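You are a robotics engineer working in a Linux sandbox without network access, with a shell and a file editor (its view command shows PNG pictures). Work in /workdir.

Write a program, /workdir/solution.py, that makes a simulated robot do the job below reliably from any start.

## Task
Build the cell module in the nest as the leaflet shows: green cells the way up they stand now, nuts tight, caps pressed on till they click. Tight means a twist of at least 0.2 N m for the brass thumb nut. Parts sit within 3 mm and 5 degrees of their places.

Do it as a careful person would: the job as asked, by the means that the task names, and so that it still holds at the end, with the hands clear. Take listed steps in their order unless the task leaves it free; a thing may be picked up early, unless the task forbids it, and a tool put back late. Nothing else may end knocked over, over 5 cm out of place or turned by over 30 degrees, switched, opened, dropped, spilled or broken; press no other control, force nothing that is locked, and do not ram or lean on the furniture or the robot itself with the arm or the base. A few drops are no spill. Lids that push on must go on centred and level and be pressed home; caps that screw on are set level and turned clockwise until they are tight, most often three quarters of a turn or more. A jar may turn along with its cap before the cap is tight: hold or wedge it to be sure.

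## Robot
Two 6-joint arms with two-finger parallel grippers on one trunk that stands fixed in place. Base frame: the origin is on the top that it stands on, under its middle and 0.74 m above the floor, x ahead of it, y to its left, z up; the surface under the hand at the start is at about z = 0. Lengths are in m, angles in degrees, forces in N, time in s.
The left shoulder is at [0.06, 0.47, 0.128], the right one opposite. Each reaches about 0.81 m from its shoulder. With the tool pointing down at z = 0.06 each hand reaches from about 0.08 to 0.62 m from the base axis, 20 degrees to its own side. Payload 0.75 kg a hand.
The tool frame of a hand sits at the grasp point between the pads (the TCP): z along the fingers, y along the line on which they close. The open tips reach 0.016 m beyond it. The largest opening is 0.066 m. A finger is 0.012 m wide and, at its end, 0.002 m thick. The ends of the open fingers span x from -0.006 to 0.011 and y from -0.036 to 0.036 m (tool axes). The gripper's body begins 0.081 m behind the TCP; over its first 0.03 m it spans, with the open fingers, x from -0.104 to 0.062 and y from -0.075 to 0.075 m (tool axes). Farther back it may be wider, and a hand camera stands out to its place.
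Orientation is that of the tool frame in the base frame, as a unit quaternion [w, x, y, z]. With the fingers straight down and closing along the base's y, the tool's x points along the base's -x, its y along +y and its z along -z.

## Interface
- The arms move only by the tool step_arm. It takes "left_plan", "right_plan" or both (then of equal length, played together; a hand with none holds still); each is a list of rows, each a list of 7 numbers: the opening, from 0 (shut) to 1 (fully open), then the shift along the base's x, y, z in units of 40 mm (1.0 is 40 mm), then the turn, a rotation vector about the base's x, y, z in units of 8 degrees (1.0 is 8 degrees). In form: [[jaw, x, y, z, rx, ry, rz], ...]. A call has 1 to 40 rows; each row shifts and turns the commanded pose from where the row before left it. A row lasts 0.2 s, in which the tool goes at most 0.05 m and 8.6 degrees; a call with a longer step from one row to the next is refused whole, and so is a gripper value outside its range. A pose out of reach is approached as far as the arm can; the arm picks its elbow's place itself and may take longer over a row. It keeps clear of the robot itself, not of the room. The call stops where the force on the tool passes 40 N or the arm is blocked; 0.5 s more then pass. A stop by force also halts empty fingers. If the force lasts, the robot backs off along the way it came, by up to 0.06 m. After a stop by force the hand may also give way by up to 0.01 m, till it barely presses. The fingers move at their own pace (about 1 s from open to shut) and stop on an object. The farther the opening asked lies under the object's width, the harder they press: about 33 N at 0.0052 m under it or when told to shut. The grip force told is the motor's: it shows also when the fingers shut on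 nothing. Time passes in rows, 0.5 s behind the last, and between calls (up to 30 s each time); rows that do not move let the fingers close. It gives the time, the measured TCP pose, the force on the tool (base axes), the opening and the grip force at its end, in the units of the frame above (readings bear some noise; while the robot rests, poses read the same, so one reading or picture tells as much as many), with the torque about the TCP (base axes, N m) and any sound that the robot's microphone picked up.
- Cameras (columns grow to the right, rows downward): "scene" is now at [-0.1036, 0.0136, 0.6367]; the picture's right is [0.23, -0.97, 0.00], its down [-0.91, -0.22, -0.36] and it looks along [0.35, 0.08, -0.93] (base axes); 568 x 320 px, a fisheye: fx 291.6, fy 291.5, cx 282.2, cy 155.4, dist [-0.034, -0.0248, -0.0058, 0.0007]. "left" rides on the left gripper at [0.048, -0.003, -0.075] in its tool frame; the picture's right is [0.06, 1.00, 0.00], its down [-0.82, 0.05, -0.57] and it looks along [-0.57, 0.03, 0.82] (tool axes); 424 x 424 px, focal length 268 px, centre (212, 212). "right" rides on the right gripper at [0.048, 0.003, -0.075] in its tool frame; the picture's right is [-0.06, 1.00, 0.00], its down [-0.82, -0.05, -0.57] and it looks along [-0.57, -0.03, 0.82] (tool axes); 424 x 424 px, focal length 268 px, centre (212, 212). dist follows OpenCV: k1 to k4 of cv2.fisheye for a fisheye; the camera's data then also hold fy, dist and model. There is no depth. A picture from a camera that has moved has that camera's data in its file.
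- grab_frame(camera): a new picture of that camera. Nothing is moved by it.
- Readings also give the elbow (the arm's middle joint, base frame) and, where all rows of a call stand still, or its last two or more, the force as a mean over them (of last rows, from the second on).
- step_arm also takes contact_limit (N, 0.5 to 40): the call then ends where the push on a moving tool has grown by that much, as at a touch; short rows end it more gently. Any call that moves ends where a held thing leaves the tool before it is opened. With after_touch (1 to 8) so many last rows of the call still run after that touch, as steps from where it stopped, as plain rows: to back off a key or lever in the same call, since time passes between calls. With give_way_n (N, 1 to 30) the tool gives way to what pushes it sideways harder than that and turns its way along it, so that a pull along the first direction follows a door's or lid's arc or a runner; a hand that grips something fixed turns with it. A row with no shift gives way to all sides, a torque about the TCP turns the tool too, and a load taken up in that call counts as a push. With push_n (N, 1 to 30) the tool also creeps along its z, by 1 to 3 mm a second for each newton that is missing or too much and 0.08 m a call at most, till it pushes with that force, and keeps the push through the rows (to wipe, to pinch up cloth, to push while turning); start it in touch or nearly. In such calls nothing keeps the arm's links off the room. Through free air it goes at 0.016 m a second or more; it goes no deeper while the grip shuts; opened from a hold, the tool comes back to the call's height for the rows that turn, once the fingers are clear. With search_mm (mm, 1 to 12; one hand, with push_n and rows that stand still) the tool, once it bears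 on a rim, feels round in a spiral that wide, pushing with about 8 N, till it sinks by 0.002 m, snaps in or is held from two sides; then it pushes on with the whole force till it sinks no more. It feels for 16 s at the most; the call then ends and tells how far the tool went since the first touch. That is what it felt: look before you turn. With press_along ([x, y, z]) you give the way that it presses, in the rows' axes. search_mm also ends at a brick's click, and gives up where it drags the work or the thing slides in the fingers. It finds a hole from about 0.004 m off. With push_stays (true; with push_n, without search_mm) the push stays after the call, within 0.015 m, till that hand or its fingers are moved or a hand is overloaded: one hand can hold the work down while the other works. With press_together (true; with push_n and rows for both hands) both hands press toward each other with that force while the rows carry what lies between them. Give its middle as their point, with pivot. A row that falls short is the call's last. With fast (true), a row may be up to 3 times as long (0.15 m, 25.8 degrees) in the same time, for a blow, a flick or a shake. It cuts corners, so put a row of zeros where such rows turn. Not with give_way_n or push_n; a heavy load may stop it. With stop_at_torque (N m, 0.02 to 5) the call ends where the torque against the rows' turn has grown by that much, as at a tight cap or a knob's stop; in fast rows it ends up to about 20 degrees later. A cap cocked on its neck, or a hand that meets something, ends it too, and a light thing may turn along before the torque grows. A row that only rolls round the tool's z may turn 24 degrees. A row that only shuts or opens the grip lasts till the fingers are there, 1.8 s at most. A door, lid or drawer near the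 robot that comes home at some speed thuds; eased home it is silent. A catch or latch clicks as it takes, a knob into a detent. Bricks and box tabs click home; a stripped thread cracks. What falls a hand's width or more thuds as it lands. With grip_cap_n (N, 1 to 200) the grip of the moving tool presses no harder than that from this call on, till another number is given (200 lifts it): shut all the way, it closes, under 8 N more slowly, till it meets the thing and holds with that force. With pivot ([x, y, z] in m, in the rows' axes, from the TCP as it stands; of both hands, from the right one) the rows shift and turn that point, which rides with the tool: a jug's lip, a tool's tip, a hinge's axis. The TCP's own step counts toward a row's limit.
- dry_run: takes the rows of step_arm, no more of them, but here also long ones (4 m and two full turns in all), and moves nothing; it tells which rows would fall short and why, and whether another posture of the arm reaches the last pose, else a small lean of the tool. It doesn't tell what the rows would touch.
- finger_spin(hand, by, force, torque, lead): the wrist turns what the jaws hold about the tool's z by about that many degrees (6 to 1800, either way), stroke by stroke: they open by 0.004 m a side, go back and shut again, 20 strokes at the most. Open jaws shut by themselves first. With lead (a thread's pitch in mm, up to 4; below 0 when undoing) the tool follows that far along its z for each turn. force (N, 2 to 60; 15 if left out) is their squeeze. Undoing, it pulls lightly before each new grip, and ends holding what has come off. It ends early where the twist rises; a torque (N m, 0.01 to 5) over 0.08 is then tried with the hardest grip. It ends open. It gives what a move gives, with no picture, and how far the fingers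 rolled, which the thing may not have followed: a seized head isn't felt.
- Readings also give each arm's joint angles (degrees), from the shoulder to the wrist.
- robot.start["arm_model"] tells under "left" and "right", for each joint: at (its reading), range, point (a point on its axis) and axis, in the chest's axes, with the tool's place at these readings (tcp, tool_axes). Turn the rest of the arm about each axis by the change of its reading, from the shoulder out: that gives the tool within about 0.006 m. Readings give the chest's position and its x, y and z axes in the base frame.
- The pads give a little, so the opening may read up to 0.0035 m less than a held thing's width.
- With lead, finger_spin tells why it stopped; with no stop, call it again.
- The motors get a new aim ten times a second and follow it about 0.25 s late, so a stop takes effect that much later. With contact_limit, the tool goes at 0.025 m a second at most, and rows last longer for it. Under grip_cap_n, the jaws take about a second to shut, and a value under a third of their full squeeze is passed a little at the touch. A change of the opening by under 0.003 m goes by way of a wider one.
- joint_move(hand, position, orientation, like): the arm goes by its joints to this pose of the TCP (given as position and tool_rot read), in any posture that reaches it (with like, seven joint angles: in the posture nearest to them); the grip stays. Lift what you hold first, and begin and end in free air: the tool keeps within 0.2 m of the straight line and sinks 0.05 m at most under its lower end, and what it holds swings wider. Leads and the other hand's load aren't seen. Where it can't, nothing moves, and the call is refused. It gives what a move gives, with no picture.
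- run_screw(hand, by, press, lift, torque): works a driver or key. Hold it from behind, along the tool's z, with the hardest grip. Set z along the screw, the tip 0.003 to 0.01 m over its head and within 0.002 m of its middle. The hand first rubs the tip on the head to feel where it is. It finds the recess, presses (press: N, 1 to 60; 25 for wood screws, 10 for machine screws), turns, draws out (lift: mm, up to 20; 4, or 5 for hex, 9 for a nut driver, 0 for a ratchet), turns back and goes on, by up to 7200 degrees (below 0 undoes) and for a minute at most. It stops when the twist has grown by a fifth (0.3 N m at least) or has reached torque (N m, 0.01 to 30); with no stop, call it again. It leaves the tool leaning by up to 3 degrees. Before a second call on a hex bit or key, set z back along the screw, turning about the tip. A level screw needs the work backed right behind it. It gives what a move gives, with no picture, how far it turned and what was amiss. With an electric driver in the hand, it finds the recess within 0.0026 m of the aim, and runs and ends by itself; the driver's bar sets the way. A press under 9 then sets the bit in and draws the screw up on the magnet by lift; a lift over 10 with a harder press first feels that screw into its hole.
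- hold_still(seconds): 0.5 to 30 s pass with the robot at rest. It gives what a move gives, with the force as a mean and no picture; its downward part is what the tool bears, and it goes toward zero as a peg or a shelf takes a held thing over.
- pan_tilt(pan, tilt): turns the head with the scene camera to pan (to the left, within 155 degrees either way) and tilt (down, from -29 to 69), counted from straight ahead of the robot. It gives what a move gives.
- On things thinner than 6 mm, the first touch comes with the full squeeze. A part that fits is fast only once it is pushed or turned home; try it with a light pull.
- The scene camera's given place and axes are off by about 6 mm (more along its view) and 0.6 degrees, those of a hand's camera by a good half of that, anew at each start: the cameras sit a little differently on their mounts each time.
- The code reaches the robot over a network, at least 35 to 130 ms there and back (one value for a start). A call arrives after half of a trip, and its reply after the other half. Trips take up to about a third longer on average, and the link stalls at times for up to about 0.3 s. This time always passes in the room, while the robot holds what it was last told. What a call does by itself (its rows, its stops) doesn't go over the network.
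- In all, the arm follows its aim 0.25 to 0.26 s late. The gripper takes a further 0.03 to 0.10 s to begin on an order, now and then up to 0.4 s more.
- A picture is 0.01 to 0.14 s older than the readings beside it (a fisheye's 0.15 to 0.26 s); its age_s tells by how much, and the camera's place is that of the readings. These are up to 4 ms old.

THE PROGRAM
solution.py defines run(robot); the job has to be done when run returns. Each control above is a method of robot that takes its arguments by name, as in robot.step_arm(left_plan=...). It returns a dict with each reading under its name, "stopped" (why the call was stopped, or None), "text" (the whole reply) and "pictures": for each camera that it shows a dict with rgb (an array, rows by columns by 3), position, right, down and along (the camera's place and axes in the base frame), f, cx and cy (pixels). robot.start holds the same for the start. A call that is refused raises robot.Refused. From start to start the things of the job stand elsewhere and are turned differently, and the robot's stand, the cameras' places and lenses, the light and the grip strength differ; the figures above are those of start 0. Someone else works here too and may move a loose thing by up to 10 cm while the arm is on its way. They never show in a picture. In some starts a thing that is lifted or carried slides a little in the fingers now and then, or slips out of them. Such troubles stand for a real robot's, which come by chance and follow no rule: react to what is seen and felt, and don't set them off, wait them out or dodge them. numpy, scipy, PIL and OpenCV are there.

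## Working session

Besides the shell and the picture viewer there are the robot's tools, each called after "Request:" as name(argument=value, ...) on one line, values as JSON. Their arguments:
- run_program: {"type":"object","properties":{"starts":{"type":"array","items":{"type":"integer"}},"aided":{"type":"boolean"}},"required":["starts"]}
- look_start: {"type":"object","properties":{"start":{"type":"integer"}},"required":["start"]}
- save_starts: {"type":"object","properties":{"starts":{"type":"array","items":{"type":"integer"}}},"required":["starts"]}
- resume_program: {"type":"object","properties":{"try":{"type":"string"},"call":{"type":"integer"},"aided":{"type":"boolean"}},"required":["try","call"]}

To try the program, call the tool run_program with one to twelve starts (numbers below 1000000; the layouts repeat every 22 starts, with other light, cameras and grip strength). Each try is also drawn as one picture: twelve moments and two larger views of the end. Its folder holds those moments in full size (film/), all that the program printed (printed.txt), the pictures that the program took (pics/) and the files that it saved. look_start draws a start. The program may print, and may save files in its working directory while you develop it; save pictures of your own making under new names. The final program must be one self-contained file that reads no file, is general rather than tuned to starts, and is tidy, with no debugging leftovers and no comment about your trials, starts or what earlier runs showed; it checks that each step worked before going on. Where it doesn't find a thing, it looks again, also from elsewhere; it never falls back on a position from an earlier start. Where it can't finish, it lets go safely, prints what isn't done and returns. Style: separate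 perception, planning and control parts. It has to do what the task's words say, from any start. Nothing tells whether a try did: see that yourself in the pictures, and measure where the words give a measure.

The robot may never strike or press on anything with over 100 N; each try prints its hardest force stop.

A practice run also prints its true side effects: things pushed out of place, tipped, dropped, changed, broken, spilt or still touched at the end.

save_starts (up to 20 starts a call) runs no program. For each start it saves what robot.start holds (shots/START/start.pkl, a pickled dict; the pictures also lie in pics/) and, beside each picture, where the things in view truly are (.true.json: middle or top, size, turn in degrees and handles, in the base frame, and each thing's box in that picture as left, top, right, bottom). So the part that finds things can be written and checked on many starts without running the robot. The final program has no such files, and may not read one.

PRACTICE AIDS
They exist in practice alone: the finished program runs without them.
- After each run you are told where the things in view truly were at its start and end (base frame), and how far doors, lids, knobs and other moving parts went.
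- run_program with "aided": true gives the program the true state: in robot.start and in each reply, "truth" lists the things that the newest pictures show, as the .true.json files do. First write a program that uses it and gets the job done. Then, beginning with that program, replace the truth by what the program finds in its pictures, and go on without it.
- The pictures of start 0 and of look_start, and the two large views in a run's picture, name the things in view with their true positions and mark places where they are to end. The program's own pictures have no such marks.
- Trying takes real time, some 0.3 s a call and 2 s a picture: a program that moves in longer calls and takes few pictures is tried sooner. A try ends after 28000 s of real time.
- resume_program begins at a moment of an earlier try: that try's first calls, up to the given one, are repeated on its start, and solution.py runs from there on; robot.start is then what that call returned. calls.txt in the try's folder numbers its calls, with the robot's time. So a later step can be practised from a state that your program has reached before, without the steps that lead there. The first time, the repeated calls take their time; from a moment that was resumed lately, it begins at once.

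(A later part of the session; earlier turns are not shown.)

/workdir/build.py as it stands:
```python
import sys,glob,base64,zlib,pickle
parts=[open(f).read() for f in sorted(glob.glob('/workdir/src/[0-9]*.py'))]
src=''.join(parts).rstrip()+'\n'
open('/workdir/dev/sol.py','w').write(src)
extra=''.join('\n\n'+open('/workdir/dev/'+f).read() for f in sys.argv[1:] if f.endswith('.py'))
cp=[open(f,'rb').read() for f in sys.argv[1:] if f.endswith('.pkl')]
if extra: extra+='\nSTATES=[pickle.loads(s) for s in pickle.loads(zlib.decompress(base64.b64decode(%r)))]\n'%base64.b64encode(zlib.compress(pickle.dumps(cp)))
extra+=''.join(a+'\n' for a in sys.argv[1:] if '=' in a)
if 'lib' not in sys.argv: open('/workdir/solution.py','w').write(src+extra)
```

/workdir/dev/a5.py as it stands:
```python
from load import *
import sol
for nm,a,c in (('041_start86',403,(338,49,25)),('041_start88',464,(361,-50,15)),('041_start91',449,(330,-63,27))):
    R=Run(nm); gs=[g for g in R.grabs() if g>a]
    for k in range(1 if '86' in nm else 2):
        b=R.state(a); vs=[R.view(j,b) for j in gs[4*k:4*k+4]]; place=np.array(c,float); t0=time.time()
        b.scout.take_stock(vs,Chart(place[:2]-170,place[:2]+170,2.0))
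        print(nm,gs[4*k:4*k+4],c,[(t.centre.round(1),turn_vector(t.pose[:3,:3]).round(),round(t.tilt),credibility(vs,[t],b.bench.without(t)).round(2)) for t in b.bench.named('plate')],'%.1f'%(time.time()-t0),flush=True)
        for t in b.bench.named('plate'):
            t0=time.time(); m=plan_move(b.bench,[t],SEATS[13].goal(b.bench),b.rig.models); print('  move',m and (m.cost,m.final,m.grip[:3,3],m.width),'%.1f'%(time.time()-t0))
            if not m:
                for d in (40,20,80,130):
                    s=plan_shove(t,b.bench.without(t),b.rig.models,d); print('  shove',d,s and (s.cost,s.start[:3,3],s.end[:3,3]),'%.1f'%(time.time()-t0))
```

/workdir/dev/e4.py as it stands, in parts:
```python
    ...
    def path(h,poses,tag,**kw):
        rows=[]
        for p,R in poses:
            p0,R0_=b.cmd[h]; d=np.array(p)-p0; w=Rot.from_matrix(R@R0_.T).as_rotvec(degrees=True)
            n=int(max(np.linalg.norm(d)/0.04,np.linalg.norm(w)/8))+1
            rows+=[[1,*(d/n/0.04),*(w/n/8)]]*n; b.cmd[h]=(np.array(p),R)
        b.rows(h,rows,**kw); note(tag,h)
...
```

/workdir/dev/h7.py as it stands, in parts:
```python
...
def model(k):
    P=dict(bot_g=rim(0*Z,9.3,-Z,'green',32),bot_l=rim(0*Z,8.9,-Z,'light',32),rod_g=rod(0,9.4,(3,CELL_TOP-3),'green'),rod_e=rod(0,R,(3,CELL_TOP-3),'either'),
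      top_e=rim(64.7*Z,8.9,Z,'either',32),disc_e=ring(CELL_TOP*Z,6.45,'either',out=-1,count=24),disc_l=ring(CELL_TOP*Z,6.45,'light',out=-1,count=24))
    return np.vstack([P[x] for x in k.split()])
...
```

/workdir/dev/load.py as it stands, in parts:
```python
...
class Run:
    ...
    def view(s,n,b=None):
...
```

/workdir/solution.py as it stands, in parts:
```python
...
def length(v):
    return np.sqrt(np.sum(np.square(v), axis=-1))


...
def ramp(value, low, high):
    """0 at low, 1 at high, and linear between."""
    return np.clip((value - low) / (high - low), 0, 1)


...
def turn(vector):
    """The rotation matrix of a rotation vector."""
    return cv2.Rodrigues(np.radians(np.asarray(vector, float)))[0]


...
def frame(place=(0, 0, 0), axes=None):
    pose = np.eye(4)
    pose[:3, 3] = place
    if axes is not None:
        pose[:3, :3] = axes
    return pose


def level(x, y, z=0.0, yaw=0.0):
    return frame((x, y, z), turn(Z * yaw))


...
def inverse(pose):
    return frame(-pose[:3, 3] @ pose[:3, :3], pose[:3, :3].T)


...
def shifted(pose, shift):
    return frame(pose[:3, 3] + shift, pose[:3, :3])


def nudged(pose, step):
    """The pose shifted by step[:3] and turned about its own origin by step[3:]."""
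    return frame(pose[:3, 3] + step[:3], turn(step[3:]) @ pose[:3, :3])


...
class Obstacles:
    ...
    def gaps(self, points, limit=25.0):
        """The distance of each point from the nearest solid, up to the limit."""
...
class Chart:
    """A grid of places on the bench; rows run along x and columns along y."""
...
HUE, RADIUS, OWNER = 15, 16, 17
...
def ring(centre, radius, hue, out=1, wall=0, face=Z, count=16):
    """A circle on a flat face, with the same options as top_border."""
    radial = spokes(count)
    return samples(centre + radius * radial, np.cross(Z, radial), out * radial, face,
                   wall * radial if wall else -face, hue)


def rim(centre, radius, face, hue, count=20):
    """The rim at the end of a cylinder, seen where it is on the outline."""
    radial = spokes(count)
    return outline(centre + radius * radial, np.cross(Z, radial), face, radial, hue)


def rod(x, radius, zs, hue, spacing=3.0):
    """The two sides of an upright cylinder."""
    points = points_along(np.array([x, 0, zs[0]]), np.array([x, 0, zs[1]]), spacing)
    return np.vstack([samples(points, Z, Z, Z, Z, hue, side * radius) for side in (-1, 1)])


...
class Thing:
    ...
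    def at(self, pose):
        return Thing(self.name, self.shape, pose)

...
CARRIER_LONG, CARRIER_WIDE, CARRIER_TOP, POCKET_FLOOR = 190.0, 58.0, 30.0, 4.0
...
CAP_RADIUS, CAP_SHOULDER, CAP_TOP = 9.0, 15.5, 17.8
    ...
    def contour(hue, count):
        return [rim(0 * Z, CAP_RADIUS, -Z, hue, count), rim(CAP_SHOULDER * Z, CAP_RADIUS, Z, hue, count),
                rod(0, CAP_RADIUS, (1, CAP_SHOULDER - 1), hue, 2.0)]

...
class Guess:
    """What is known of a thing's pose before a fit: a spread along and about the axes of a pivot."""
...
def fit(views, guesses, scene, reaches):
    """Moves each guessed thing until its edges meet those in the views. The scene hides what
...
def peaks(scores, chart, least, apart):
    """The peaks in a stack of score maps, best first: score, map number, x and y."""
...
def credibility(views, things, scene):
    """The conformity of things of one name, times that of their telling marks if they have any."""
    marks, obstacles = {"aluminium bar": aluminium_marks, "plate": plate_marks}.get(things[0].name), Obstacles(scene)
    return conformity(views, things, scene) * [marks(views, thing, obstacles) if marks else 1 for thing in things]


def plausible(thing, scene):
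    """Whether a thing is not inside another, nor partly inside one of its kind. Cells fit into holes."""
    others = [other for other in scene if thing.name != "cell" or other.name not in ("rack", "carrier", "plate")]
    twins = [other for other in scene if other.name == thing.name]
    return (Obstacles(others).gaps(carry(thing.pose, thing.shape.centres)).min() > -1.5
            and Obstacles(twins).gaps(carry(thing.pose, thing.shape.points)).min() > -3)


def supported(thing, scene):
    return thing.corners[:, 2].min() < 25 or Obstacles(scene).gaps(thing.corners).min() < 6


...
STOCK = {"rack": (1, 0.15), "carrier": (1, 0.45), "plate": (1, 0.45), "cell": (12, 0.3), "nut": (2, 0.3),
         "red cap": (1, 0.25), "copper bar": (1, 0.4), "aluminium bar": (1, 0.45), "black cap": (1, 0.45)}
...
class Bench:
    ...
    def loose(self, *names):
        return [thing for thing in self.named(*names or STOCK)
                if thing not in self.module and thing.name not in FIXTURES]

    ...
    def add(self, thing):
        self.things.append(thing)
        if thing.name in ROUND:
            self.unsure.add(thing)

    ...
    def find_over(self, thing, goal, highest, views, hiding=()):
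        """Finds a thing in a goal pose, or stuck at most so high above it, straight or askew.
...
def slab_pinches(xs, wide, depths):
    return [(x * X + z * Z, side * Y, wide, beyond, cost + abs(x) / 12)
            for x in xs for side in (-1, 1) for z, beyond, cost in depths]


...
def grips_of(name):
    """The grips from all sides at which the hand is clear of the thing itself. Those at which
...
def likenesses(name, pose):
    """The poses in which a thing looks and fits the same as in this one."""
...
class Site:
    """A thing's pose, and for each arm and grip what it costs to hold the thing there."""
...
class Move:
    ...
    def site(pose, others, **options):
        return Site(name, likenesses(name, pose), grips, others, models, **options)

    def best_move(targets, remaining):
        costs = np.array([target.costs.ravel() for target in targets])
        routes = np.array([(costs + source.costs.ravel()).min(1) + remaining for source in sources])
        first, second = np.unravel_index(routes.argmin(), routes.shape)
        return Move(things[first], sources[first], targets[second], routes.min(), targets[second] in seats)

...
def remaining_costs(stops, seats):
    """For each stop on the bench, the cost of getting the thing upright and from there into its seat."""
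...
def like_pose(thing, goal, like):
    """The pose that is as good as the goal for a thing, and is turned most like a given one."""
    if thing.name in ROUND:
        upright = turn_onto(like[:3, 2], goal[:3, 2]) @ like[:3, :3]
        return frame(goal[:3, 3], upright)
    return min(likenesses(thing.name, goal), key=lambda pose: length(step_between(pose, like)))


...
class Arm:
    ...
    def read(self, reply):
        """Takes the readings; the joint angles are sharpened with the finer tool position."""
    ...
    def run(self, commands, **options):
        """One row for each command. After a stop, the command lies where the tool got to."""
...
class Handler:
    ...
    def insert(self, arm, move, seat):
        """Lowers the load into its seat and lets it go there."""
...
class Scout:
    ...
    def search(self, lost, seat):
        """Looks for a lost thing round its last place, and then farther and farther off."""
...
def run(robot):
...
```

```bash
cd /workdir; grep -v -E "bring|rolled" runs/042_start86/log.txt | cut -c1-200 | head -90
```

```text
[403] EVERYWHERE ['plate']
[461]   missing ['plate']
[461] CHECKPOINT 13 plate t=0 cpu 18
[471]   found plate 0.61 [330.2  50.7  17.9] [14.8 11.8 89.3] tilt 17
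[471] PLAN NONE plate ['[330.2  50.7  17.9] [14.8 11.8 89.3]']
[471] PLAN NONE plate ['[330.2  50.7  17.9] [14.8 11.8 89.3]']
[471] PLAN NONE plate ['[330.2  50.7  17.9] [14.8 11.8 89.3]']
[473]   confirm plate True 0.64 first 0.42 [ 5.76 -0.7   0.25 -1.11  1.08 -1.04]
[478]   FORGET plate [335.9  50.   18.2] [14.8 13.4 88. ]
[478] CHECKPOINT 13 plate t=796 cpu 25
[500] EVERYWHERE ['plate']
[556]   FORGET nut [333.9 150.    3.1] [-6.4 23.   2.6]
[556]   missing ['plate', 'nut']
[575]   found plate 0.67 [333.3  82.1  17.8] [16.  13.8 88.4] tilt 19
[575] EVERYWHERE ['nut']
[631]   missing ['nut']
[631] PLAN plate left cost 9.73 final [333.3  82.1  17.8] [16.  13.8 88.4] lean 19 0 grip [-2.5  0.  20.5] [180.   0.   0.] open 63 66
[634]   confirm plate True 0.56 first 0.56 [ 0.18 -0.17 -0.16 -0.04  1.1   0.05]
[639]     shut 57.1 [ 5.5 -5.1  7.1]
[642]   sight 0.95 moved [-0.14  0.01  0.12 -0.18 -0.22 -0.12] slack [-0.8   0.    0.21] off [-2.31 -0.07 67.66 -0.09  0.08  0.12]
[644]   sight 0.96 moved [-0.05 -0.   -0.03 -0.09  0.04 -0.01] slack [-0.68  0.   -0.13] off [-0.92  0.59 40.3   0.08 -0.24 -0.24]
[647]   sight 0.95 moved [-0.12 -0.01  0.02 -0.02 -0.04 -0.02] slack [-0.17  0.42  0.34] off [ 0.81  0.72  0.44 -0.34  0.16 -0.08]
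[651]   over plate 0.71 [ 1.08  1.77  2.6   0.1   0.19 -0.13] side 2.2 up 2.6 ptp 0.5 slack [0.05 1.08 2.38]
[651] CHECKPOINT end cpu 97
```

```bash
cd /workdir; cp -r src bak/src_16; cat src/25_robot.py src/50_control.py
```

```text
# ======================================================================================
# The robot's geometry
# ======================================================================================

HANDS = ("left", "right")
FULL_OPENING = 66.0
UPPER_ARM, FOREARM, WRIST_TO_TOOL = np.array([59.5, 0, 300.0]), 300.0, 200.0
JOINT_LOW = np.array([-175, -104, 2, -175, -105, -175.0])
JOINT_HIGH = np.array([175, 70, 178, 175, 126, 175.0])
MAST_ENDS = np.array([(-5, 0, 100), (-140, 0, 500.0)])


def tool_axes(heading, pitch=0.0, roll=0.0):
    """Fingers down, leaning by pitch towards the heading; the camera is on the rear side."""
    return turn(Z * heading) @ turn(-Y * pitch) @ turn(X * roll) @ np.diag([-1.0, 1, -1])


class ArmModel:
    """An arm's kinematics, with the errors that the calibration finds, and with the tool poses
    that plans should shun because something has just gone wrong there."""

    # Joint offsets (6), the camera's shift and turn on its mount (6), the shoulder's (5).
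    ERROR_SPREAD = np.array([1.5, 1, 1, 3, 3, 3, 3, 3, 3, 0.35, 0.35, 0.35, 3, 3, 2, 0.4, 0.4])

    def __init__(self, hand):
        self.hand = hand
        self.side = 1 if hand == "left" else -1
        self.shoulder = np.array([60.0, 470.0 * self.side, 128.0])
        self.mount, self.shunned = np.eye(4), []
        self.errors = np.zeros(len(self.ERROR_SPREAD))

    def links(self, joints):
        """The nominal poses of upper arm, forearm and tool."""
        upper = frame(self.shoulder, turn(-self.side * Z * joints[0]) @ turn(Y * joints[1]))
        fore = upper @ frame(UPPER_ARM, turn(Y * joints[2]))
        wrist = (turn(-self.side * Z * joints[3]) @ turn(Y * joints[4])
                 @ turn(-self.side * Z * joints[5]))
        return upper, fore, fore @ frame(FOREARM * Z + WRIST_TO_TOOL * wrist[:, 2], wrist)

    def nominal(self, joints):
        return self.links(joints)[2]

    def body(self, joints, opening):
        """The arm's moving parts as things."""
        shapes = (UPPER_ARM_SHAPE, FOREARM_SHAPE, hand_shape(round(opening)))
        return [Thing("arm", shape, self.stand(self.errors) @ pose)
                for shape, pose in zip(shapes, self.links(joints + self.errors[:6]))]

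    def jacobian(self, joints):
        """The tool's shift and turn for one degree of each joint."""
        pose = self.nominal(joints)
        changes = np.array([self.nominal(joints + change) - pose for change in 1e-4 * np.eye(6)]) / 1e-4
        spins = changes[:, :3, :3] @ pose[:3, :3].T
        return np.vstack([changes[:, :3, 3].T, np.degrees(spins[:, [2, 0, 1], [1, 2, 0]]).T])

    def stand(self, errors):
        return nudged(frame(self.shoulder), np.append(errors[12:], 0)) @ frame(-self.shoulder)

    def tool(self, joints, errors=None):
        """Where the tool truly is at these joint readings."""
        errors = self.errors if errors is None else errors
        return self.stand(errors) @ self.nominal(joints + errors[:6])

    def camera_in_tool(self, errors=None):
        return nudged(self.mount, (self.errors if errors is None else errors)[6:12])

    def camera(self, joints, errors=None):
        return self.tool(joints, errors) @ self.camera_in_tool(errors)

    def effects(self, joints):
        """How the camera is nudged by one unit of each error."""
        camera = self.camera(joints)
        return np.transpose([step_between(camera, self.camera(joints, self.errors + change))
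                             for change in 0.01 * np.eye(len(self.errors))]) / 0.01

    def nominal_joints(self, poses):
        """Joint angles for a stack of nominal tool poses; NaN where they are out of reach."""
        axes = poses[..., :3, :3]
        wrist = poses[..., :3, 3] - WRIST_TO_TOOL * axes[..., 2] - self.shoulder
        upper, crook = length(UPPER_ARM), math.atan2(UPPER_ARM[0], UPPER_ARM[2])
        cosine = (dot(wrist, wrist) - upper ** 2 - FOREARM ** 2) / (2 * upper * FOREARM)
        bend = np.arccos(np.where(np.abs(cosine) < 1, cosine, np.nan))
        swing = np.arctan2(wrist[..., 1], wrist[..., 0])
        lean = (np.arctan2(length(wrist[..., :2]), wrist[..., 2])
                - np.arctan2(FOREARM * np.sin(bend), upper + FOREARM * np.cos(bend)))
        outward = np.stack([np.cos(swing), np.sin(swing), 0 * swing], axis=-1)
        sine, cosine = np.sin(lean + bend)[..., None], np.cos(lean + bend)[..., None]
        fore = np.stack([cosine * outward - sine * Z, np.cross(Z, outward),
                         sine * outward + cosine * Z], axis=-2)
        rest = fore @ axes
        return np.degrees(np.stack([
            -self.side * swing, lean - crook, bend + crook,
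            -self.side * np.arctan2(rest[..., 1, 2], rest[..., 0, 2]),
            np.arccos(np.clip(rest[..., 2, 2], -1, 1)),
            -self.side * np.arctan2(rest[..., 2, 1], -rest[..., 2, 0])], axis=-1))

    def joints(self, poses):
        """The joint readings at which the tool is truly at these poses."""
        return self.nominal_joints(inverse(self.stand(self.errors)) @ poses) - self.errors[:6]

    def reaches(self, poses):
        """Whether the poses can be held with the arm clearly bent, off its joint limits and
        clear of the mast."""
        joints = self.joints(poses)
        within = (joints > JOINT_LOW + 4) & (joints < JOINT_HIGH - 4)
        return within.all(-1) & (joints[..., 2] > 28) & (joints[..., 4] > 15) & (self.mast_gap(joints) > 82)

    def mast_gap(self, joints):
        """How far the forearm's axis stays from the mast's."""
        swing, lean, bend = np.radians(np.moveaxis(joints[..., :3, None], -2, 0))
        outward = np.cos(swing) * X - self.side * np.sin(swing) * Y
        upper, fore = lean + math.atan2(UPPER_ARM[0], UPPER_ARM[2]), lean + bend
        elbow = self.shoulder + length(UPPER_ARM) * (np.sin(upper) * outward + np.cos(upper) * Z)
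        points = elbow + np.multiply.outer(np.linspace(60, FOREARM + 20, 7), np.sin(fore) * outward + np.cos(fore) * Z)
        return length(np.cross(points - MAST_ENDS[0], unit(MAST_ENDS[1] - MAST_ENDS[0]))).min(0)


# Sections of a finger: z, its span in x, and its span outwards from the opening.
FINGER = ((16, (-2.5, 7.5), (0, 1.5)), (-30, (-23, 20), (3.2, 24.5)),
          (-50, (-32, 25.4), (4.7, 28)), (-74, (-25, 18), (6.5, 28)))
TIP, PAD_X = FINGER[0][0], 2.5
PALM = [block((-31, 17), (-78, 78), (-97, -73)), block((-43, 20), (-30, 30), (-134, -97)),
        block((-118, -43), (-26, 26), (-138, -97)), block((17, 58), (-12, 12), (-93, -73)),
        block((-45, 45), (-45, 45), (-228, -134))]


@functools.cache
def fingers_shape(opening):
    return Shape([Solid([(x, side * (opening / 2 + y), z) for z, xs, ys in FINGER for x in xs for y in ys])
                  for side in (-1, 1)])


@functools.cache
def hand_shape(opening):
    return Shape([*PALM, *fingers_shape(opening).solids])


UPPER_ARM_SHAPE = Shape([block((-25, 25), (-55, 55), (-30, 325)), block((0, 90), (-55, 55), (265, 335))])
FOREARM_SHAPE = Shape([block((-30, 30), (-50, 50), (-30, 320))])
ARM_STAND = Shape([drum(110, (0, 16)), drum(68, (16, 150)), block((-200, 0), (-50, 50), (0, 75))])
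MAST = Shape([drum(52, (0, 65)), drum(40, (65, 112)), Solid(np.vstack([20 * spokes(12) + end for end in MAST_ENDS]))])
STANDS = [Thing("mast", MAST, np.eye(4)), *(Thing("stand", ARM_STAND, level(60, y)) for y in (-470, 470))]


# ======================================================================================
# Control: the arms
# ======================================================================================

ROW_SHIFT, ROW_TURN, MOST_ROWS = 40.0, 8.0, 40
TRUSTED_CALLS = 25

# By how much a joint's command must lead it, against friction and sag, to move it forwards or
# backwards. The shoulder's backward lead grows with the tool's distance.
FORWARD_LEAD = np.array([0.1, -0.32, -0.12, 0.15, 0.12, 0.15])
BACKWARD_LEAD = np.array([-0.1, 0, -0.72, -0.15, -0.22, -0.15])
BACKWARD_LEAD_PER_MM = np.array([0, -0.0032, 0, 0, 0, 0])
STANDING_LEAD = np.array([0, -0.8, -0.4, 0, 0, 0])


class Setback(Exception):
    """A step went wrong. The thing named with it, if any, has to be looked for again."""

    def __init__(self, reason, thing=None):
        super().__init__(reason)
        self.thing = thing


class Load:
    """A thing in the fingers: its pose in the tool's frame, and the opening that holds it."""

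    def __init__(self, thing, in_hand, opening):
        self.thing, self.in_hand, self.opening = thing, in_hand, opening


class Arm:
    """One arm. It is told true tool poses, and turns them into commands for its soft joints. Rows
    are steps, so the command that they add up to is trusted only for some calls, and not past a stop."""

    def __init__(self, rig, hand):
        self.rig, self.hand, self.model = rig, hand, ArmModel(hand)
        self.read(rig.robot.start)
        self.command, self.trust, self.jaw, self.load = self.joints, 0, 1.0, None
        self.model.mount = inverse(self.model.nominal(self.joints)) @ camera_pose(rig.robot.start["pictures"][hand])
        self.correction = np.eye(4)

    def read(self, reply):
        """Takes the readings; the joint angles are sharpened with the finer tool position."""
        joints = np.delete(reply[self.hand + "_joint angles"], 2)
        axes = Rotation.from_quat(np.roll(reply[self.hand + "_tool_rot"], -1)).as_matrix()
        tool = frame(1000 * np.array(reply[self.hand + "_position"]), axes)
        weights = np.array([10, 10, 10, 30, 30, 30.0])
        rows = np.vstack([self.model.jacobian(joints) * weights[:, None], 35 * np.eye(6)])
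        misses = np.append(step_between(self.model.nominal(joints), tool) * weights, np.zeros(6))
        self.joints = joints + np.linalg.lstsq(rows, misses, rcond=None)[0]
        self.opening = 1000 * reply[self.hand + "_width"]
        self.twist = reply[self.hand + "_torque"][2]

    @property
    def pose(self):
        return self.correction @ self.model.tool(self.joints)

    def joints_for(self, pose):
        return self.model.joints(inverse(self.correction) @ pose)

    def points(self, opening=None):
        """Points on the hand and on its load, in the tool's frame."""
        points = hand_points(opening or max(self.opening, self.jaw * FULL_OPENING))
        if self.load:
            return np.vstack([points, carry(self.load.in_hand, self.load.thing.shape.points)])
        return points

    def call(self, control, **arguments):
        """Calls the robot, and keeps track of the load."""
        reply = self.rig.call(control, **arguments)
        if self.load:
            thing = self.load.thing
            thing.pose = self.pose @ self.load.in_hand
            if self.opening < self.load.opening / 3 or "left the tool" in (reply["stopped"] or ""):
                self.load, self.command, self.trust = None, self.joints, 0
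                raise Setback(f"the {thing.name} slipped out of the fingers", thing)
        return reply

    def swing(self, joints):
        """Lets the robot find its own way to these joint angles; the command is then known exactly."""
        target = self.model.nominal(joints)
        quaternion = np.roll(Rotation.from_matrix(target[:3, :3]).as_quat(), 1)
        self.call("joint_move", hand=self.hand, position=(target[:3, 3] / 1000).tolist(),
                  orientation=quaternion.tolist(), like=np.insert(joints, 2, 0).tolist())
        self.command, self.trust = joints, TRUSTED_CALLS

    def collect(self):
        """In free air, makes sure of the command again."""
        if self.trust <= 0:
            self.swing(self.joints + STANDING_LEAD)

    @property
    def rolled(self):
        """How far the hand is turned clockwise from the middle of its range."""
        return -self.model.side * self.joints[5]

    def run(self, commands, **options):
        """One row for each command. After a stop, the command lies where the tool got to."""
        for first in range(0, len(commands), MOST_ROWS):
            batch = np.array([self.command, *commands[first:first + MOST_ROWS]])
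            aims = [self.model.nominal(command) for command in batch]
            steps = [step_between(a, b) / np.repeat([ROW_SHIFT, ROW_TURN], 3) for a, b in zip(aims, aims[1:])]
            plan = {self.hand + "_plan": [[self.jaw, *step.tolist()] for step in steps]}
            reply = self.call("step_arm", **plan, **options)
            self.command, self.trust = batch[-1], self.trust - 1
            if "out of reach" in reply["text"]:
                self.command, self.trust = self.joints + STANDING_LEAD, 0
                raise Setback("the arm fell short")
            if "push_n" in options:
                self.command, self.trust = self.joints, 0
            elif reply["stopped"]:
                between = np.vstack([np.linspace(a, b, 30) for a, b in zip(batch, batch[1:])])
                here = self.model.nominal(self.joints)
                self.command = min(between, key=lambda command: length(step_between(here, self.model.nominal(command))))
                self.trust = 0
            if reply["stopped"]:
                break
        return reply

    def lead_for(self, start, end, lead):
        """The lead that takes the joints from start to end, given the lead that they have."""
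        travel, radius = end - start, length(self.model.nominal(end)[:2, 3] - self.model.shoulder[:2])
        usual = np.where(travel > 0, FORWARD_LEAD, BACKWARD_LEAD + radius * BACKWARD_LEAD_PER_MM)
        least = np.where(travel > 0, np.maximum(lead, usual), np.minimum(lead, usual))
        wanted = least + 0.7 * ramp(np.abs(travel), 0.2, 0.8) * (usual - least)
        return lead + ramp(np.abs(travel), 0.02, 0.08) * (wanted - lead)

    def follow(self, legs, **options):
        """Follows legs of joint angles."""
        if any(np.isnan(leg).any() for leg in legs):
            raise Setback("a pose is out of reach")
        joints, lead, commands = self.joints, np.clip(self.command - self.joints, -2.2, 1.0), []
        for leg in legs:
            wanted = self.lead_for(joints, leg[-1], lead)
            shares = ramp(np.arange(1, len(leg) + 1), 0, min(2, len(leg) / 2))
            commands += list(leg + lead + shares[:, None] * (wanted - lead))
            joints, lead = leg[-1], wanted
        rows = [self.command]
        for command in commands:
            step = step_between(self.model.nominal(rows[-1]), self.model.nominal(command))
            count = max(1, length(step[:3]) / (1.15 * ROW_SHIFT), length(step[3:]) / ROW_TURN)
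            rows += list(np.linspace(rows[-1], command, math.ceil(count) + 1)[1:])
        return self.run(rows[1:], **options)

    def glide(self, pose, stride=14.0, **options):
        """Goes to a pose in a straight line, by so many millimetres a row."""
        start = self.pose
        step = step_between(start, pose)
        count = max(2, math.ceil(max(length(step[:3]) / stride, length(step[3:]) / LEG_TURN)))
        leg = self.joints_for(np.array([nudged(start, step * k / count) for k in range(1, count + 1)]))
        return self.follow([leg[:max(1, np.isfinite(leg).all(1).sum())]], **options)

    def roll(self, angle, stride, **options):
        """Turns the hand clockwise, by so many degrees a row, with the last joint alone."""
        last = -self.model.side * angle * np.eye(6)[5]
        return self.run(np.linspace(self.command, self.command + last, math.ceil(abs(angle) / stride) + 1)[1:], **options)

    def set_fingers(self, opening):
        self.jaw = min(1.0, opening / FULL_OPENING)
        return self.run([self.command])

    def look(self):
        picture = self.rig.robot.grab_frame(camera=self.hand)["pictures"][self.hand]
        return View(picture, self.rig.bodies(self), self.model, self.joints, self.opening)


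class Rig:
    """The robot: both arms and the head."""

    def __init__(self, robot):
        self.robot, self.heard = robot, ""
        self.arms = [Arm(self, hand) for hand in HANDS]
        self.models = [arm.model for arm in self.arms]

    def call(self, control, **arguments):
        try:
            reply = getattr(self.robot, control)(**arguments)
        except self.robot.Refused as refusal:
            raise Setback(f"the robot refused a move ({refusal})") from refusal
        self.heard += reply.get("heard") or ""
        for arm in self.arms:
            arm.read(reply)
        return reply

    def other(self, arm):
        return self.arms[1 - self.arms.index(arm)]

    def look(self, pan, tilt):
        self.call("pan_tilt", pan=pan, tilt=tilt)
        self.call("hold_still", seconds=0.5)
        return View(self.robot.grab_frame(camera="scene")["pictures"]["scene"], self.bodies())

    def bodies(self, but=None):
        return [part for arm in self.arms if arm is not but for part in arm.model.body(arm.joints, arm.opening)]
```

```bash
cd /workdir; python build.py; cat > /tmp/lint.py <<'E'
import ast,re,collections,builtins
src=open('/workdir/solution.py').read(); t=ast.parse(src)
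words=collections.Counter(re.findall(r'[A-Za-z_]\w*',re.sub(r'""".*?"""|#[^\n]*','',src,flags=re.S)))
defs=set()
for n in ast.walk(t):
    if isinstance(n,(ast.FunctionDef,ast.ClassDef)): defs.add(n.name)
    if isinstance(n,ast.Attribute) and isinstance(n.ctx,ast.Store): defs.add(n.attr)
    if isinstance(n,(ast.Import,ast.ImportFrom)): defs|={a.asname or a.name for a in n.names}
for n in t.body:
    if isinstance(n,ast.Assign): defs|={m.id for x in n.targets for m in ast.walk(x) if isinstance(m,ast.Name)}
print('once:',[d for d in defs if words[d]<2])
loads={n.attr for n in ast.walk(t) if isinstance(n,ast.Attribute) and isinstance(n.ctx,ast.Load)}
print('attrs never read:',{n.attr for n in ast.walk(t) if isinstance(n,ast.Attribute) and isinstance(n.ctx,ast.Store)}-loads)
glob={m.id for n in t.body if isinstance(n,ast.Assign) for x in n.targets for m in ast.walk(x) if isinstance(m,ast.Name)}|{n.name for n in t.body if isinstance(n,(ast.FunctionDef,ast.ClassDef))}|{a.asname or a.name for n in t.body if isinstance(n,(ast.Import,ast.ImportFrom)) for a in n.names}
tops=[n for n in t.body if isinstance(n,ast.FunctionDef)]+[m for n in t.body if isinstance(n,ast.ClassDef) for m in n.body if isinstance(m,ast.FunctionDef)]
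for f in tops:
    st={n.id for n in ast.walk(f) if isinstance(n,ast.Name) and isinstance(n.ctx,ast.Store)}|{n.arg for n in ast.walk(f) if isinstance(n,ast.arg)}|{n.name for n in ast.walk(f) if isinstance(n,(ast.FunctionDef,ast.ExceptHandler)) and n is not f and n.name}
    ld={n.id for n in ast.walk(f) if isinstance(n,ast.Name) and isinstance(n.ctx,ast.Load)}
    if st-ld-{'_','self'}: print('unused in',f.name,st-ld-{'_','self'})
    if ld-st-glob-set(dir(builtins)): print('UNDEFINED in',f.name,ld-st-glob-set(dir(builtins)))
print('lines',src.count('\n'),'long',[(i+1,len(l)) for i,l in enumerate(src.split('\n')) if len(l)>125])
print([l.strip() for l in src.split('\n') if re.search(r'print\(|open\(|truth|pickle|imwrite|TODO|start \d',l)])
E
python /tmp/lint.py
```

```text
once: []
attrs never read: set()
unused in overheads {'total'}
lines 2616 long [(202, 127), (423, 126), (1013, 128), (1048, 126), (1912, 128), (2487, 132)]
['print(f"The hands could not be taken clear: {builder.trouble}.")', 'print(f"Not fitted: {\', \'.join(undone)}. Last trouble: {trouble}." if undone else "The module is built.")']
```

```bash
cd /workdir; awk 'length>120 {print FILENAME":"FNR": "$0}' src/*.py
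```

```text
src/10_geometry.py:202:         self.chart = Chart((-150, -720), (820, 720), 3.5) if around is None else Chart(around[:2] - 285, around[:2] + 285, 1.5)
src/10_geometry.py:211:                 bounds = -(places[patch] @ planes[:, :2].T + planes[:, 3]) / (planes[:, 2] + np.where(tops, 1e-4, -1e-4))
src/20_shapes.py:190:     details = [rim(0 * Z, 9.3, -Z, "green", 32), rim(0 * Z, 8.9, -Z, "light", 32), rim(top - 0.3 * Z, 8.9, Z, "either", 32),
src/20_shapes.py:191:                ring(top, 6.45, "either", out=-1, count=24), rod(0, 9.4, sides, "green"), rod(0, CELL_RADIUS, sides, "either")]
src/20_shapes.py:236:     details = [*contour("any", 28), ring(CAP_TOP * Z, 6.8, "any", count=20), *(contour(tint, 28) if tint == "red" else [])]
src/20_shapes.py:269:     rods = (table[:, RADIUS] != 0) & (length(towards) > np.maximum(0.12 * length(sight), 1.3 * np.abs(table[:, RADIUS])))
src/30_views.py:23:         spots = np.maximum(spots, (1 - bright / darkest) * ramp(darkest, 0.55, 0.7) * ramp(darkest / brightest, 0.6, 0.8))
src/35_finding.py:58:         return [level(x, y, 0, yaws[turned]) for _, turned, x, y in peaks(np.array(scores), chart, least, max(size[1], 16))[:6]]
src/35_finding.py:93:     return [about_middle(name, middle, turn(Z * yaw) @ turn(Y * tilt)) for tilt, step in tilts for yaw in range(0, 360, step)]
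src/35_finding.py:242:     scores = credibility(views, things, scene) * [plausible(thing, scene) and supported(thing, scene) for thing in things]
src/40_bench.py:143:         trials = [thing.at(shifted(start.pose, offset)) for start in (thing, at_rest(thing, Terrain(others, thing.centre)))
src/40_bench.py:156:         askew = [thing.at(nudged(goal, np.append(Z * height, 6 * axis))) for height in heights[1::2] for axis in spokes(6)]
src/40_bench.py:158:         fit(views, [Guess(trial, (1, 1, 4, 1.5, 1.5, 1) if trial in straight else (3, 3, 3, 5, 5, 4), frame(trial.centre))
src/40_bench.py:171:         trials = [thing.at(nudged(pads, np.append(-slide * Z, swing * pads[:3, 1])) @ inverse(pads) @ view.tool @ in_hand)
src/45_planning.py:87:         return [(z * Z, Y, 2 * CAP_RADIUS, beyond, cost) for z, beyond, cost in ((11, 6, 0), (12, 3.5, 0.7), (7, 3.5, 1))]
src/45_planning.py:92:         return (slab_pinches((0, -12, 12, -28, 28, -50, 50, -75, 75), CARRIER_WIDE, ((6, 3.5, 0), (7.5, 3, 1), (4, 3.5, 1)))
src/45_planning.py:282:         moves += [best_move(stops, remaining_costs(stops, seats) + 1.5 * bench.hops[name] * same_way_up)] if stops else []
src/48_seats.py:72:             and Site(thing.name, likenesses(thing.name, thing.pose), grips_of(thing.name), fixed, models).costs.min() > 5]
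src/48_seats.py:90:     goal, neighbours = shifted(part.pose, Z * seat.release), sorted((thing for thing in gaps if gaps[thing] < 40), key=gaps.get)
src/50_control.py:156:         return self.run(np.linspace(self.command, self.command + last, math.ceil(abs(angle) / stride) + 1)[1:], **options)
src/70_job.py:86:                 if at_seat and bench.find_over(lost, like_pose(lost, goal, lost.pose), seat.mouth + 3, views) > STOCK[lost.name][1]:
```

```bash
cd /workdir; cat > /tmp/e6.py <<'E'
import sys; sys.path.insert(0,'/workdir/dev'); from ed import sub
sub('10','''        self.chart = Chart((-150, -720), (820, 720), 3.5) if around is None else Chart(around[:2] - 285, around[:2] + 285, 1.5)
''','''        if around is None:
            self.chart = Chart((-150, -720), (820, 720), 3.5)
        else:
            self.chart = Chart(around[:2] - 285, around[:2] + 285, 1.5)
''')
sub('10','''                bounds = -(places[patch] @ planes[:, :2].T + planes[:, 3]) / (planes[:, 2] + np.where(tops, 1e-4, -1e-4))
''','''                upward = planes[:, 2] + np.where(tops, 1e-4, -1e-4)
                bounds = -(places[patch] @ planes[:, :2].T + planes[:, 3]) / upward
''')
sub('20','''rim(0 * Z, 8.9, -Z, "light", 32), rim(top - 0.3 * Z, 8.9, Z, "either", 32),
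               ring(top, 6.45, "either", out=-1, count=24), rod(0, 9.4''','''rim(0 * Z, 8.9, -Z, "light", 32),
               rim(top - 0.3 * Z, 8.9, Z, "either", 32), ring(top, 6.45, "either", out=-1, count=24),
               rod(0, 9.4''')
sub('20','''"any", count=20), *(contour(tint''','''"any", count=20),
               *(contour(tint''')
sub('20','''    rods = (table[:, RADIUS] != 0) & (length(towards) > np.maximum(0.12 * length(sight), 1.3 * np.abs(table[:, RADIUS])))
''','''    radii = np.abs(table[:, RADIUS])
    rods = (radii > 0) & (length(towards) > np.maximum(0.12 * length(sight), 1.3 * radii))
''')
sub('30','''        spots = np.maximum(spots, (1 - bright / darkest) * ramp(darkest, 0.55, 0.7) * ramp(darkest / brightest, 0.6, 0.8))
''','''        evenly_bright = ramp(darkest, 0.55, 0.7) * ramp(darkest / brightest, 0.6, 0.8)
        spots = np.maximum(spots, (1 - bright / darkest) * evenly_bright)
''')
sub('35','''        return [level(x, y, 0, yaws[turned]) for _, turned, x, y in peaks(np.array(scores), chart, least, max(size[1], 16))[:6]]
''','''        found = peaks(np.array(scores), chart, least, max(size[1], 16))
        return [level(x, y, 0, yaws[turned]) for _, turned, x, y in found[:6]]
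''')
sub('35','''turn(Y * tilt)) for tilt, step in tilts''','''turn(Y * tilt))
            for tilt, step in tilts''')
sub('35','''    scores = credibility(views, things, scene) * [plausible(thing, scene) and supported(thing, scene) for thing in things]
''','''    scores = credibility(views, things, scene)
    scores *= [plausible(thing, scene) and supported(thing, scene) for thing in things]
''')
sub('40','''        trials = [thing.at(shifted(start.pose, offset)) for start in''','''        trials = [thing.at(shifted(start.pose, offset))
                  for start in''')
sub('40','''6 * axis))) for height in heights[1::2]''','''6 * axis)))
                 for height in heights[1::2]''')
sub('40','''        fit(views, [Guess(trial, (1, 1, 4, 1.5, 1.5, 1) if trial in straight else (3, 3, 3, 5, 5, 4), frame(trial.centre))
                    for trial in trials], scene, (8, 6, 4, 3, 2, 2))
''','''        guesses = [Guess(trial, (1, 1, 4, 1.5, 1.5, 1), frame(trial.centre)) for trial in straight]
        guesses += [Guess(trial, (3, 3, 3, 5, 5, 4), frame(trial.centre)) for trial in askew]
        fit(views, guesses, scene, (8, 6, 4, 3, 2, 2))
''')
sub('40','''        trials = [thing.at(nudged(pads, np.append(-slide * Z, swing * pads[:3, 1])) @ inverse(pads) @ view.tool @ in_hand)
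                  for slide, swing in changes]
''','''        held = inverse(pads) @ view.tool @ in_hand
        trials = [thing.at(nudged(pads, np.append(-slide * Z, swing * pads[:3, 1])) @ held) for slide, swing in changes]
''')
sub('45','''2 * CAP_RADIUS, beyond, cost) for z, beyond, cost in ((11''','''2 * CAP_RADIUS, beyond, cost) for z, beyond, cost in
                ((11''')
sub('45','''        return (slab_pinches((0, -12, 12, -28, 28, -50, 50, -75, 75), CARRIER_WIDE, ((6, 3.5, 0), (7.5, 3, 1), (4, 3.5, 1)))
''','''        depths = (6, 3.5, 0), (7.5, 3, 1), (4, 3.5, 1)
        return (slab_pinches((0, -12, 12, -28, 28, -50, 50, -75, 75), CARRIER_WIDE, depths)
''')
sub('45','''        moves += [best_move(stops, remaining_costs(stops, seats) + 1.5 * bench.hops[name] * same_way_up)] if stops else []
''','''        if stops:
            moves.append(best_move(stops, remaining_costs(stops, seats) + 1.5 * bench.hops[name] * same_way_up))
''')
sub('48','''    return [thing for thing in bench.loose() if thing.name != "carrier"
            and Site(thing.name, likenesses(thing.name, thing.pose), grips_of(thing.name), fixed, models).costs.min() > 5]
''','''    sites = {thing: Site(thing.name, likenesses(thing.name, thing.pose), grips_of(thing.name), fixed, models)
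             for thing in bench.loose() if thing.name != "carrier"}
    return [thing for thing, site in sites.items() if site.costs.min() > 5]
''')
sub('48','''    goal, neighbours = shifted(part.pose, Z * seat.release), sorted((thing for thing in gaps if gaps[thing] < 40), key=gaps.get)
''','''    neighbours = sorted((thing for thing in gaps if gaps[thing] < 40), key=gaps.get)
    goal = shifted(part.pose, Z * seat.release)
''')
sub('50','''        last = -self.model.side * angle * np.eye(6)[5]
        return self.run(np.linspace(self.command, self.command + last, math.ceil(abs(angle) / stride) + 1)[1:], **options)
''','''        end = self.command - self.model.side * angle * np.eye(6)[5]
        return self.run(np.linspace(self.command, end, math.ceil(abs(angle) / stride) + 1)[1:], **options)
''')
sub('70','''                if at_seat and bench.find_over(lost, like_pose(lost, goal, lost.pose), seat.mouth + 3, views) > STOCK[lost.name][1]:
                    bench.add(lost)
''','''                if at_seat:
                    score = bench.find_over(lost, like_pose(lost, goal, lost.pose), seat.mouth + 3, views)
                    if score > STOCK[lost.name][1]:
                        bench.add(lost)
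''')
sub('30','''CLOSE_BY = 215.0


BENCH =''','''CLOSE_BY = 215.0
BENCH =''')
E
python /tmp/e6.py && python build.py && python /tmp/lint.py && awk 'length>120' solution.py | wc -l; cd dev; python a5.py | head -3; cd ..; cp -r src bak/src_17; cp solution.py bak/solution_17.py; md5sum solution.py
```

```text
once: []
attrs never read: set()
unused in overheads {'total'}
lines 2635 long []
['print(f"The hands could not be taken clear: {builder.trouble}.")', 'print(f"Not fitted: {\', \'.join(undone)}. Last trouble: {trouble}." if undone else "The module is built.")']
0
041_start86 [406, 408, 410, 414] (338, 49, 25) [(array([332. ,  51. ,  22.5]), array([15., 13., 89.]), 18, array([0.59]))] 4.0
  move None 1.1
  shove 40 (np.float64(9.188275080703544), array([327.54, -54.75,  43.49]), array([330.54,  -8.85,  43.49])) 1.8
9d22bac251775c2f7a6533fe06967c78  solution.py
Traceback (most recent call last):
  File "/workdir/dev/a5.py", line 8, in <module>
    print(nm,gs[4*k:4*k+4],c,[(t.centre.round(1),turn_vector(t.pose[:3,:3]).round(),round(t.tilt),credibility(vs,[t],b.bench.without(t)).round(2)) for t in b.bench.named('plate')],'%.1f'%(time.time()-t0),flush=True)
    ~~~~~^^^^^^^^^^^^^^^^^^^^^^^^^^^^^^^^^^^^^^^^^^^^^^^^^^^^^^^^^^^^^^^^^^^^^^^^^^^^^^^^^^^^^^^^^^^^^^^^^^^^^^^^^^^^^^^^^^^^^^^^^^^^^^^^^^^^^^^^^^^^^^^^^^^^^^^^^^^^^^^^^^^^^^^^^^^^^^^^^^^^^^^^^^^^^^^^^^^^^^^^^^^^^^
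BrokenPipeError: [Errno 32] Broken pipe
Exception ignored on flushing sys.stdout:
BrokenPipeError: [Errno 32] Broken pipe
```

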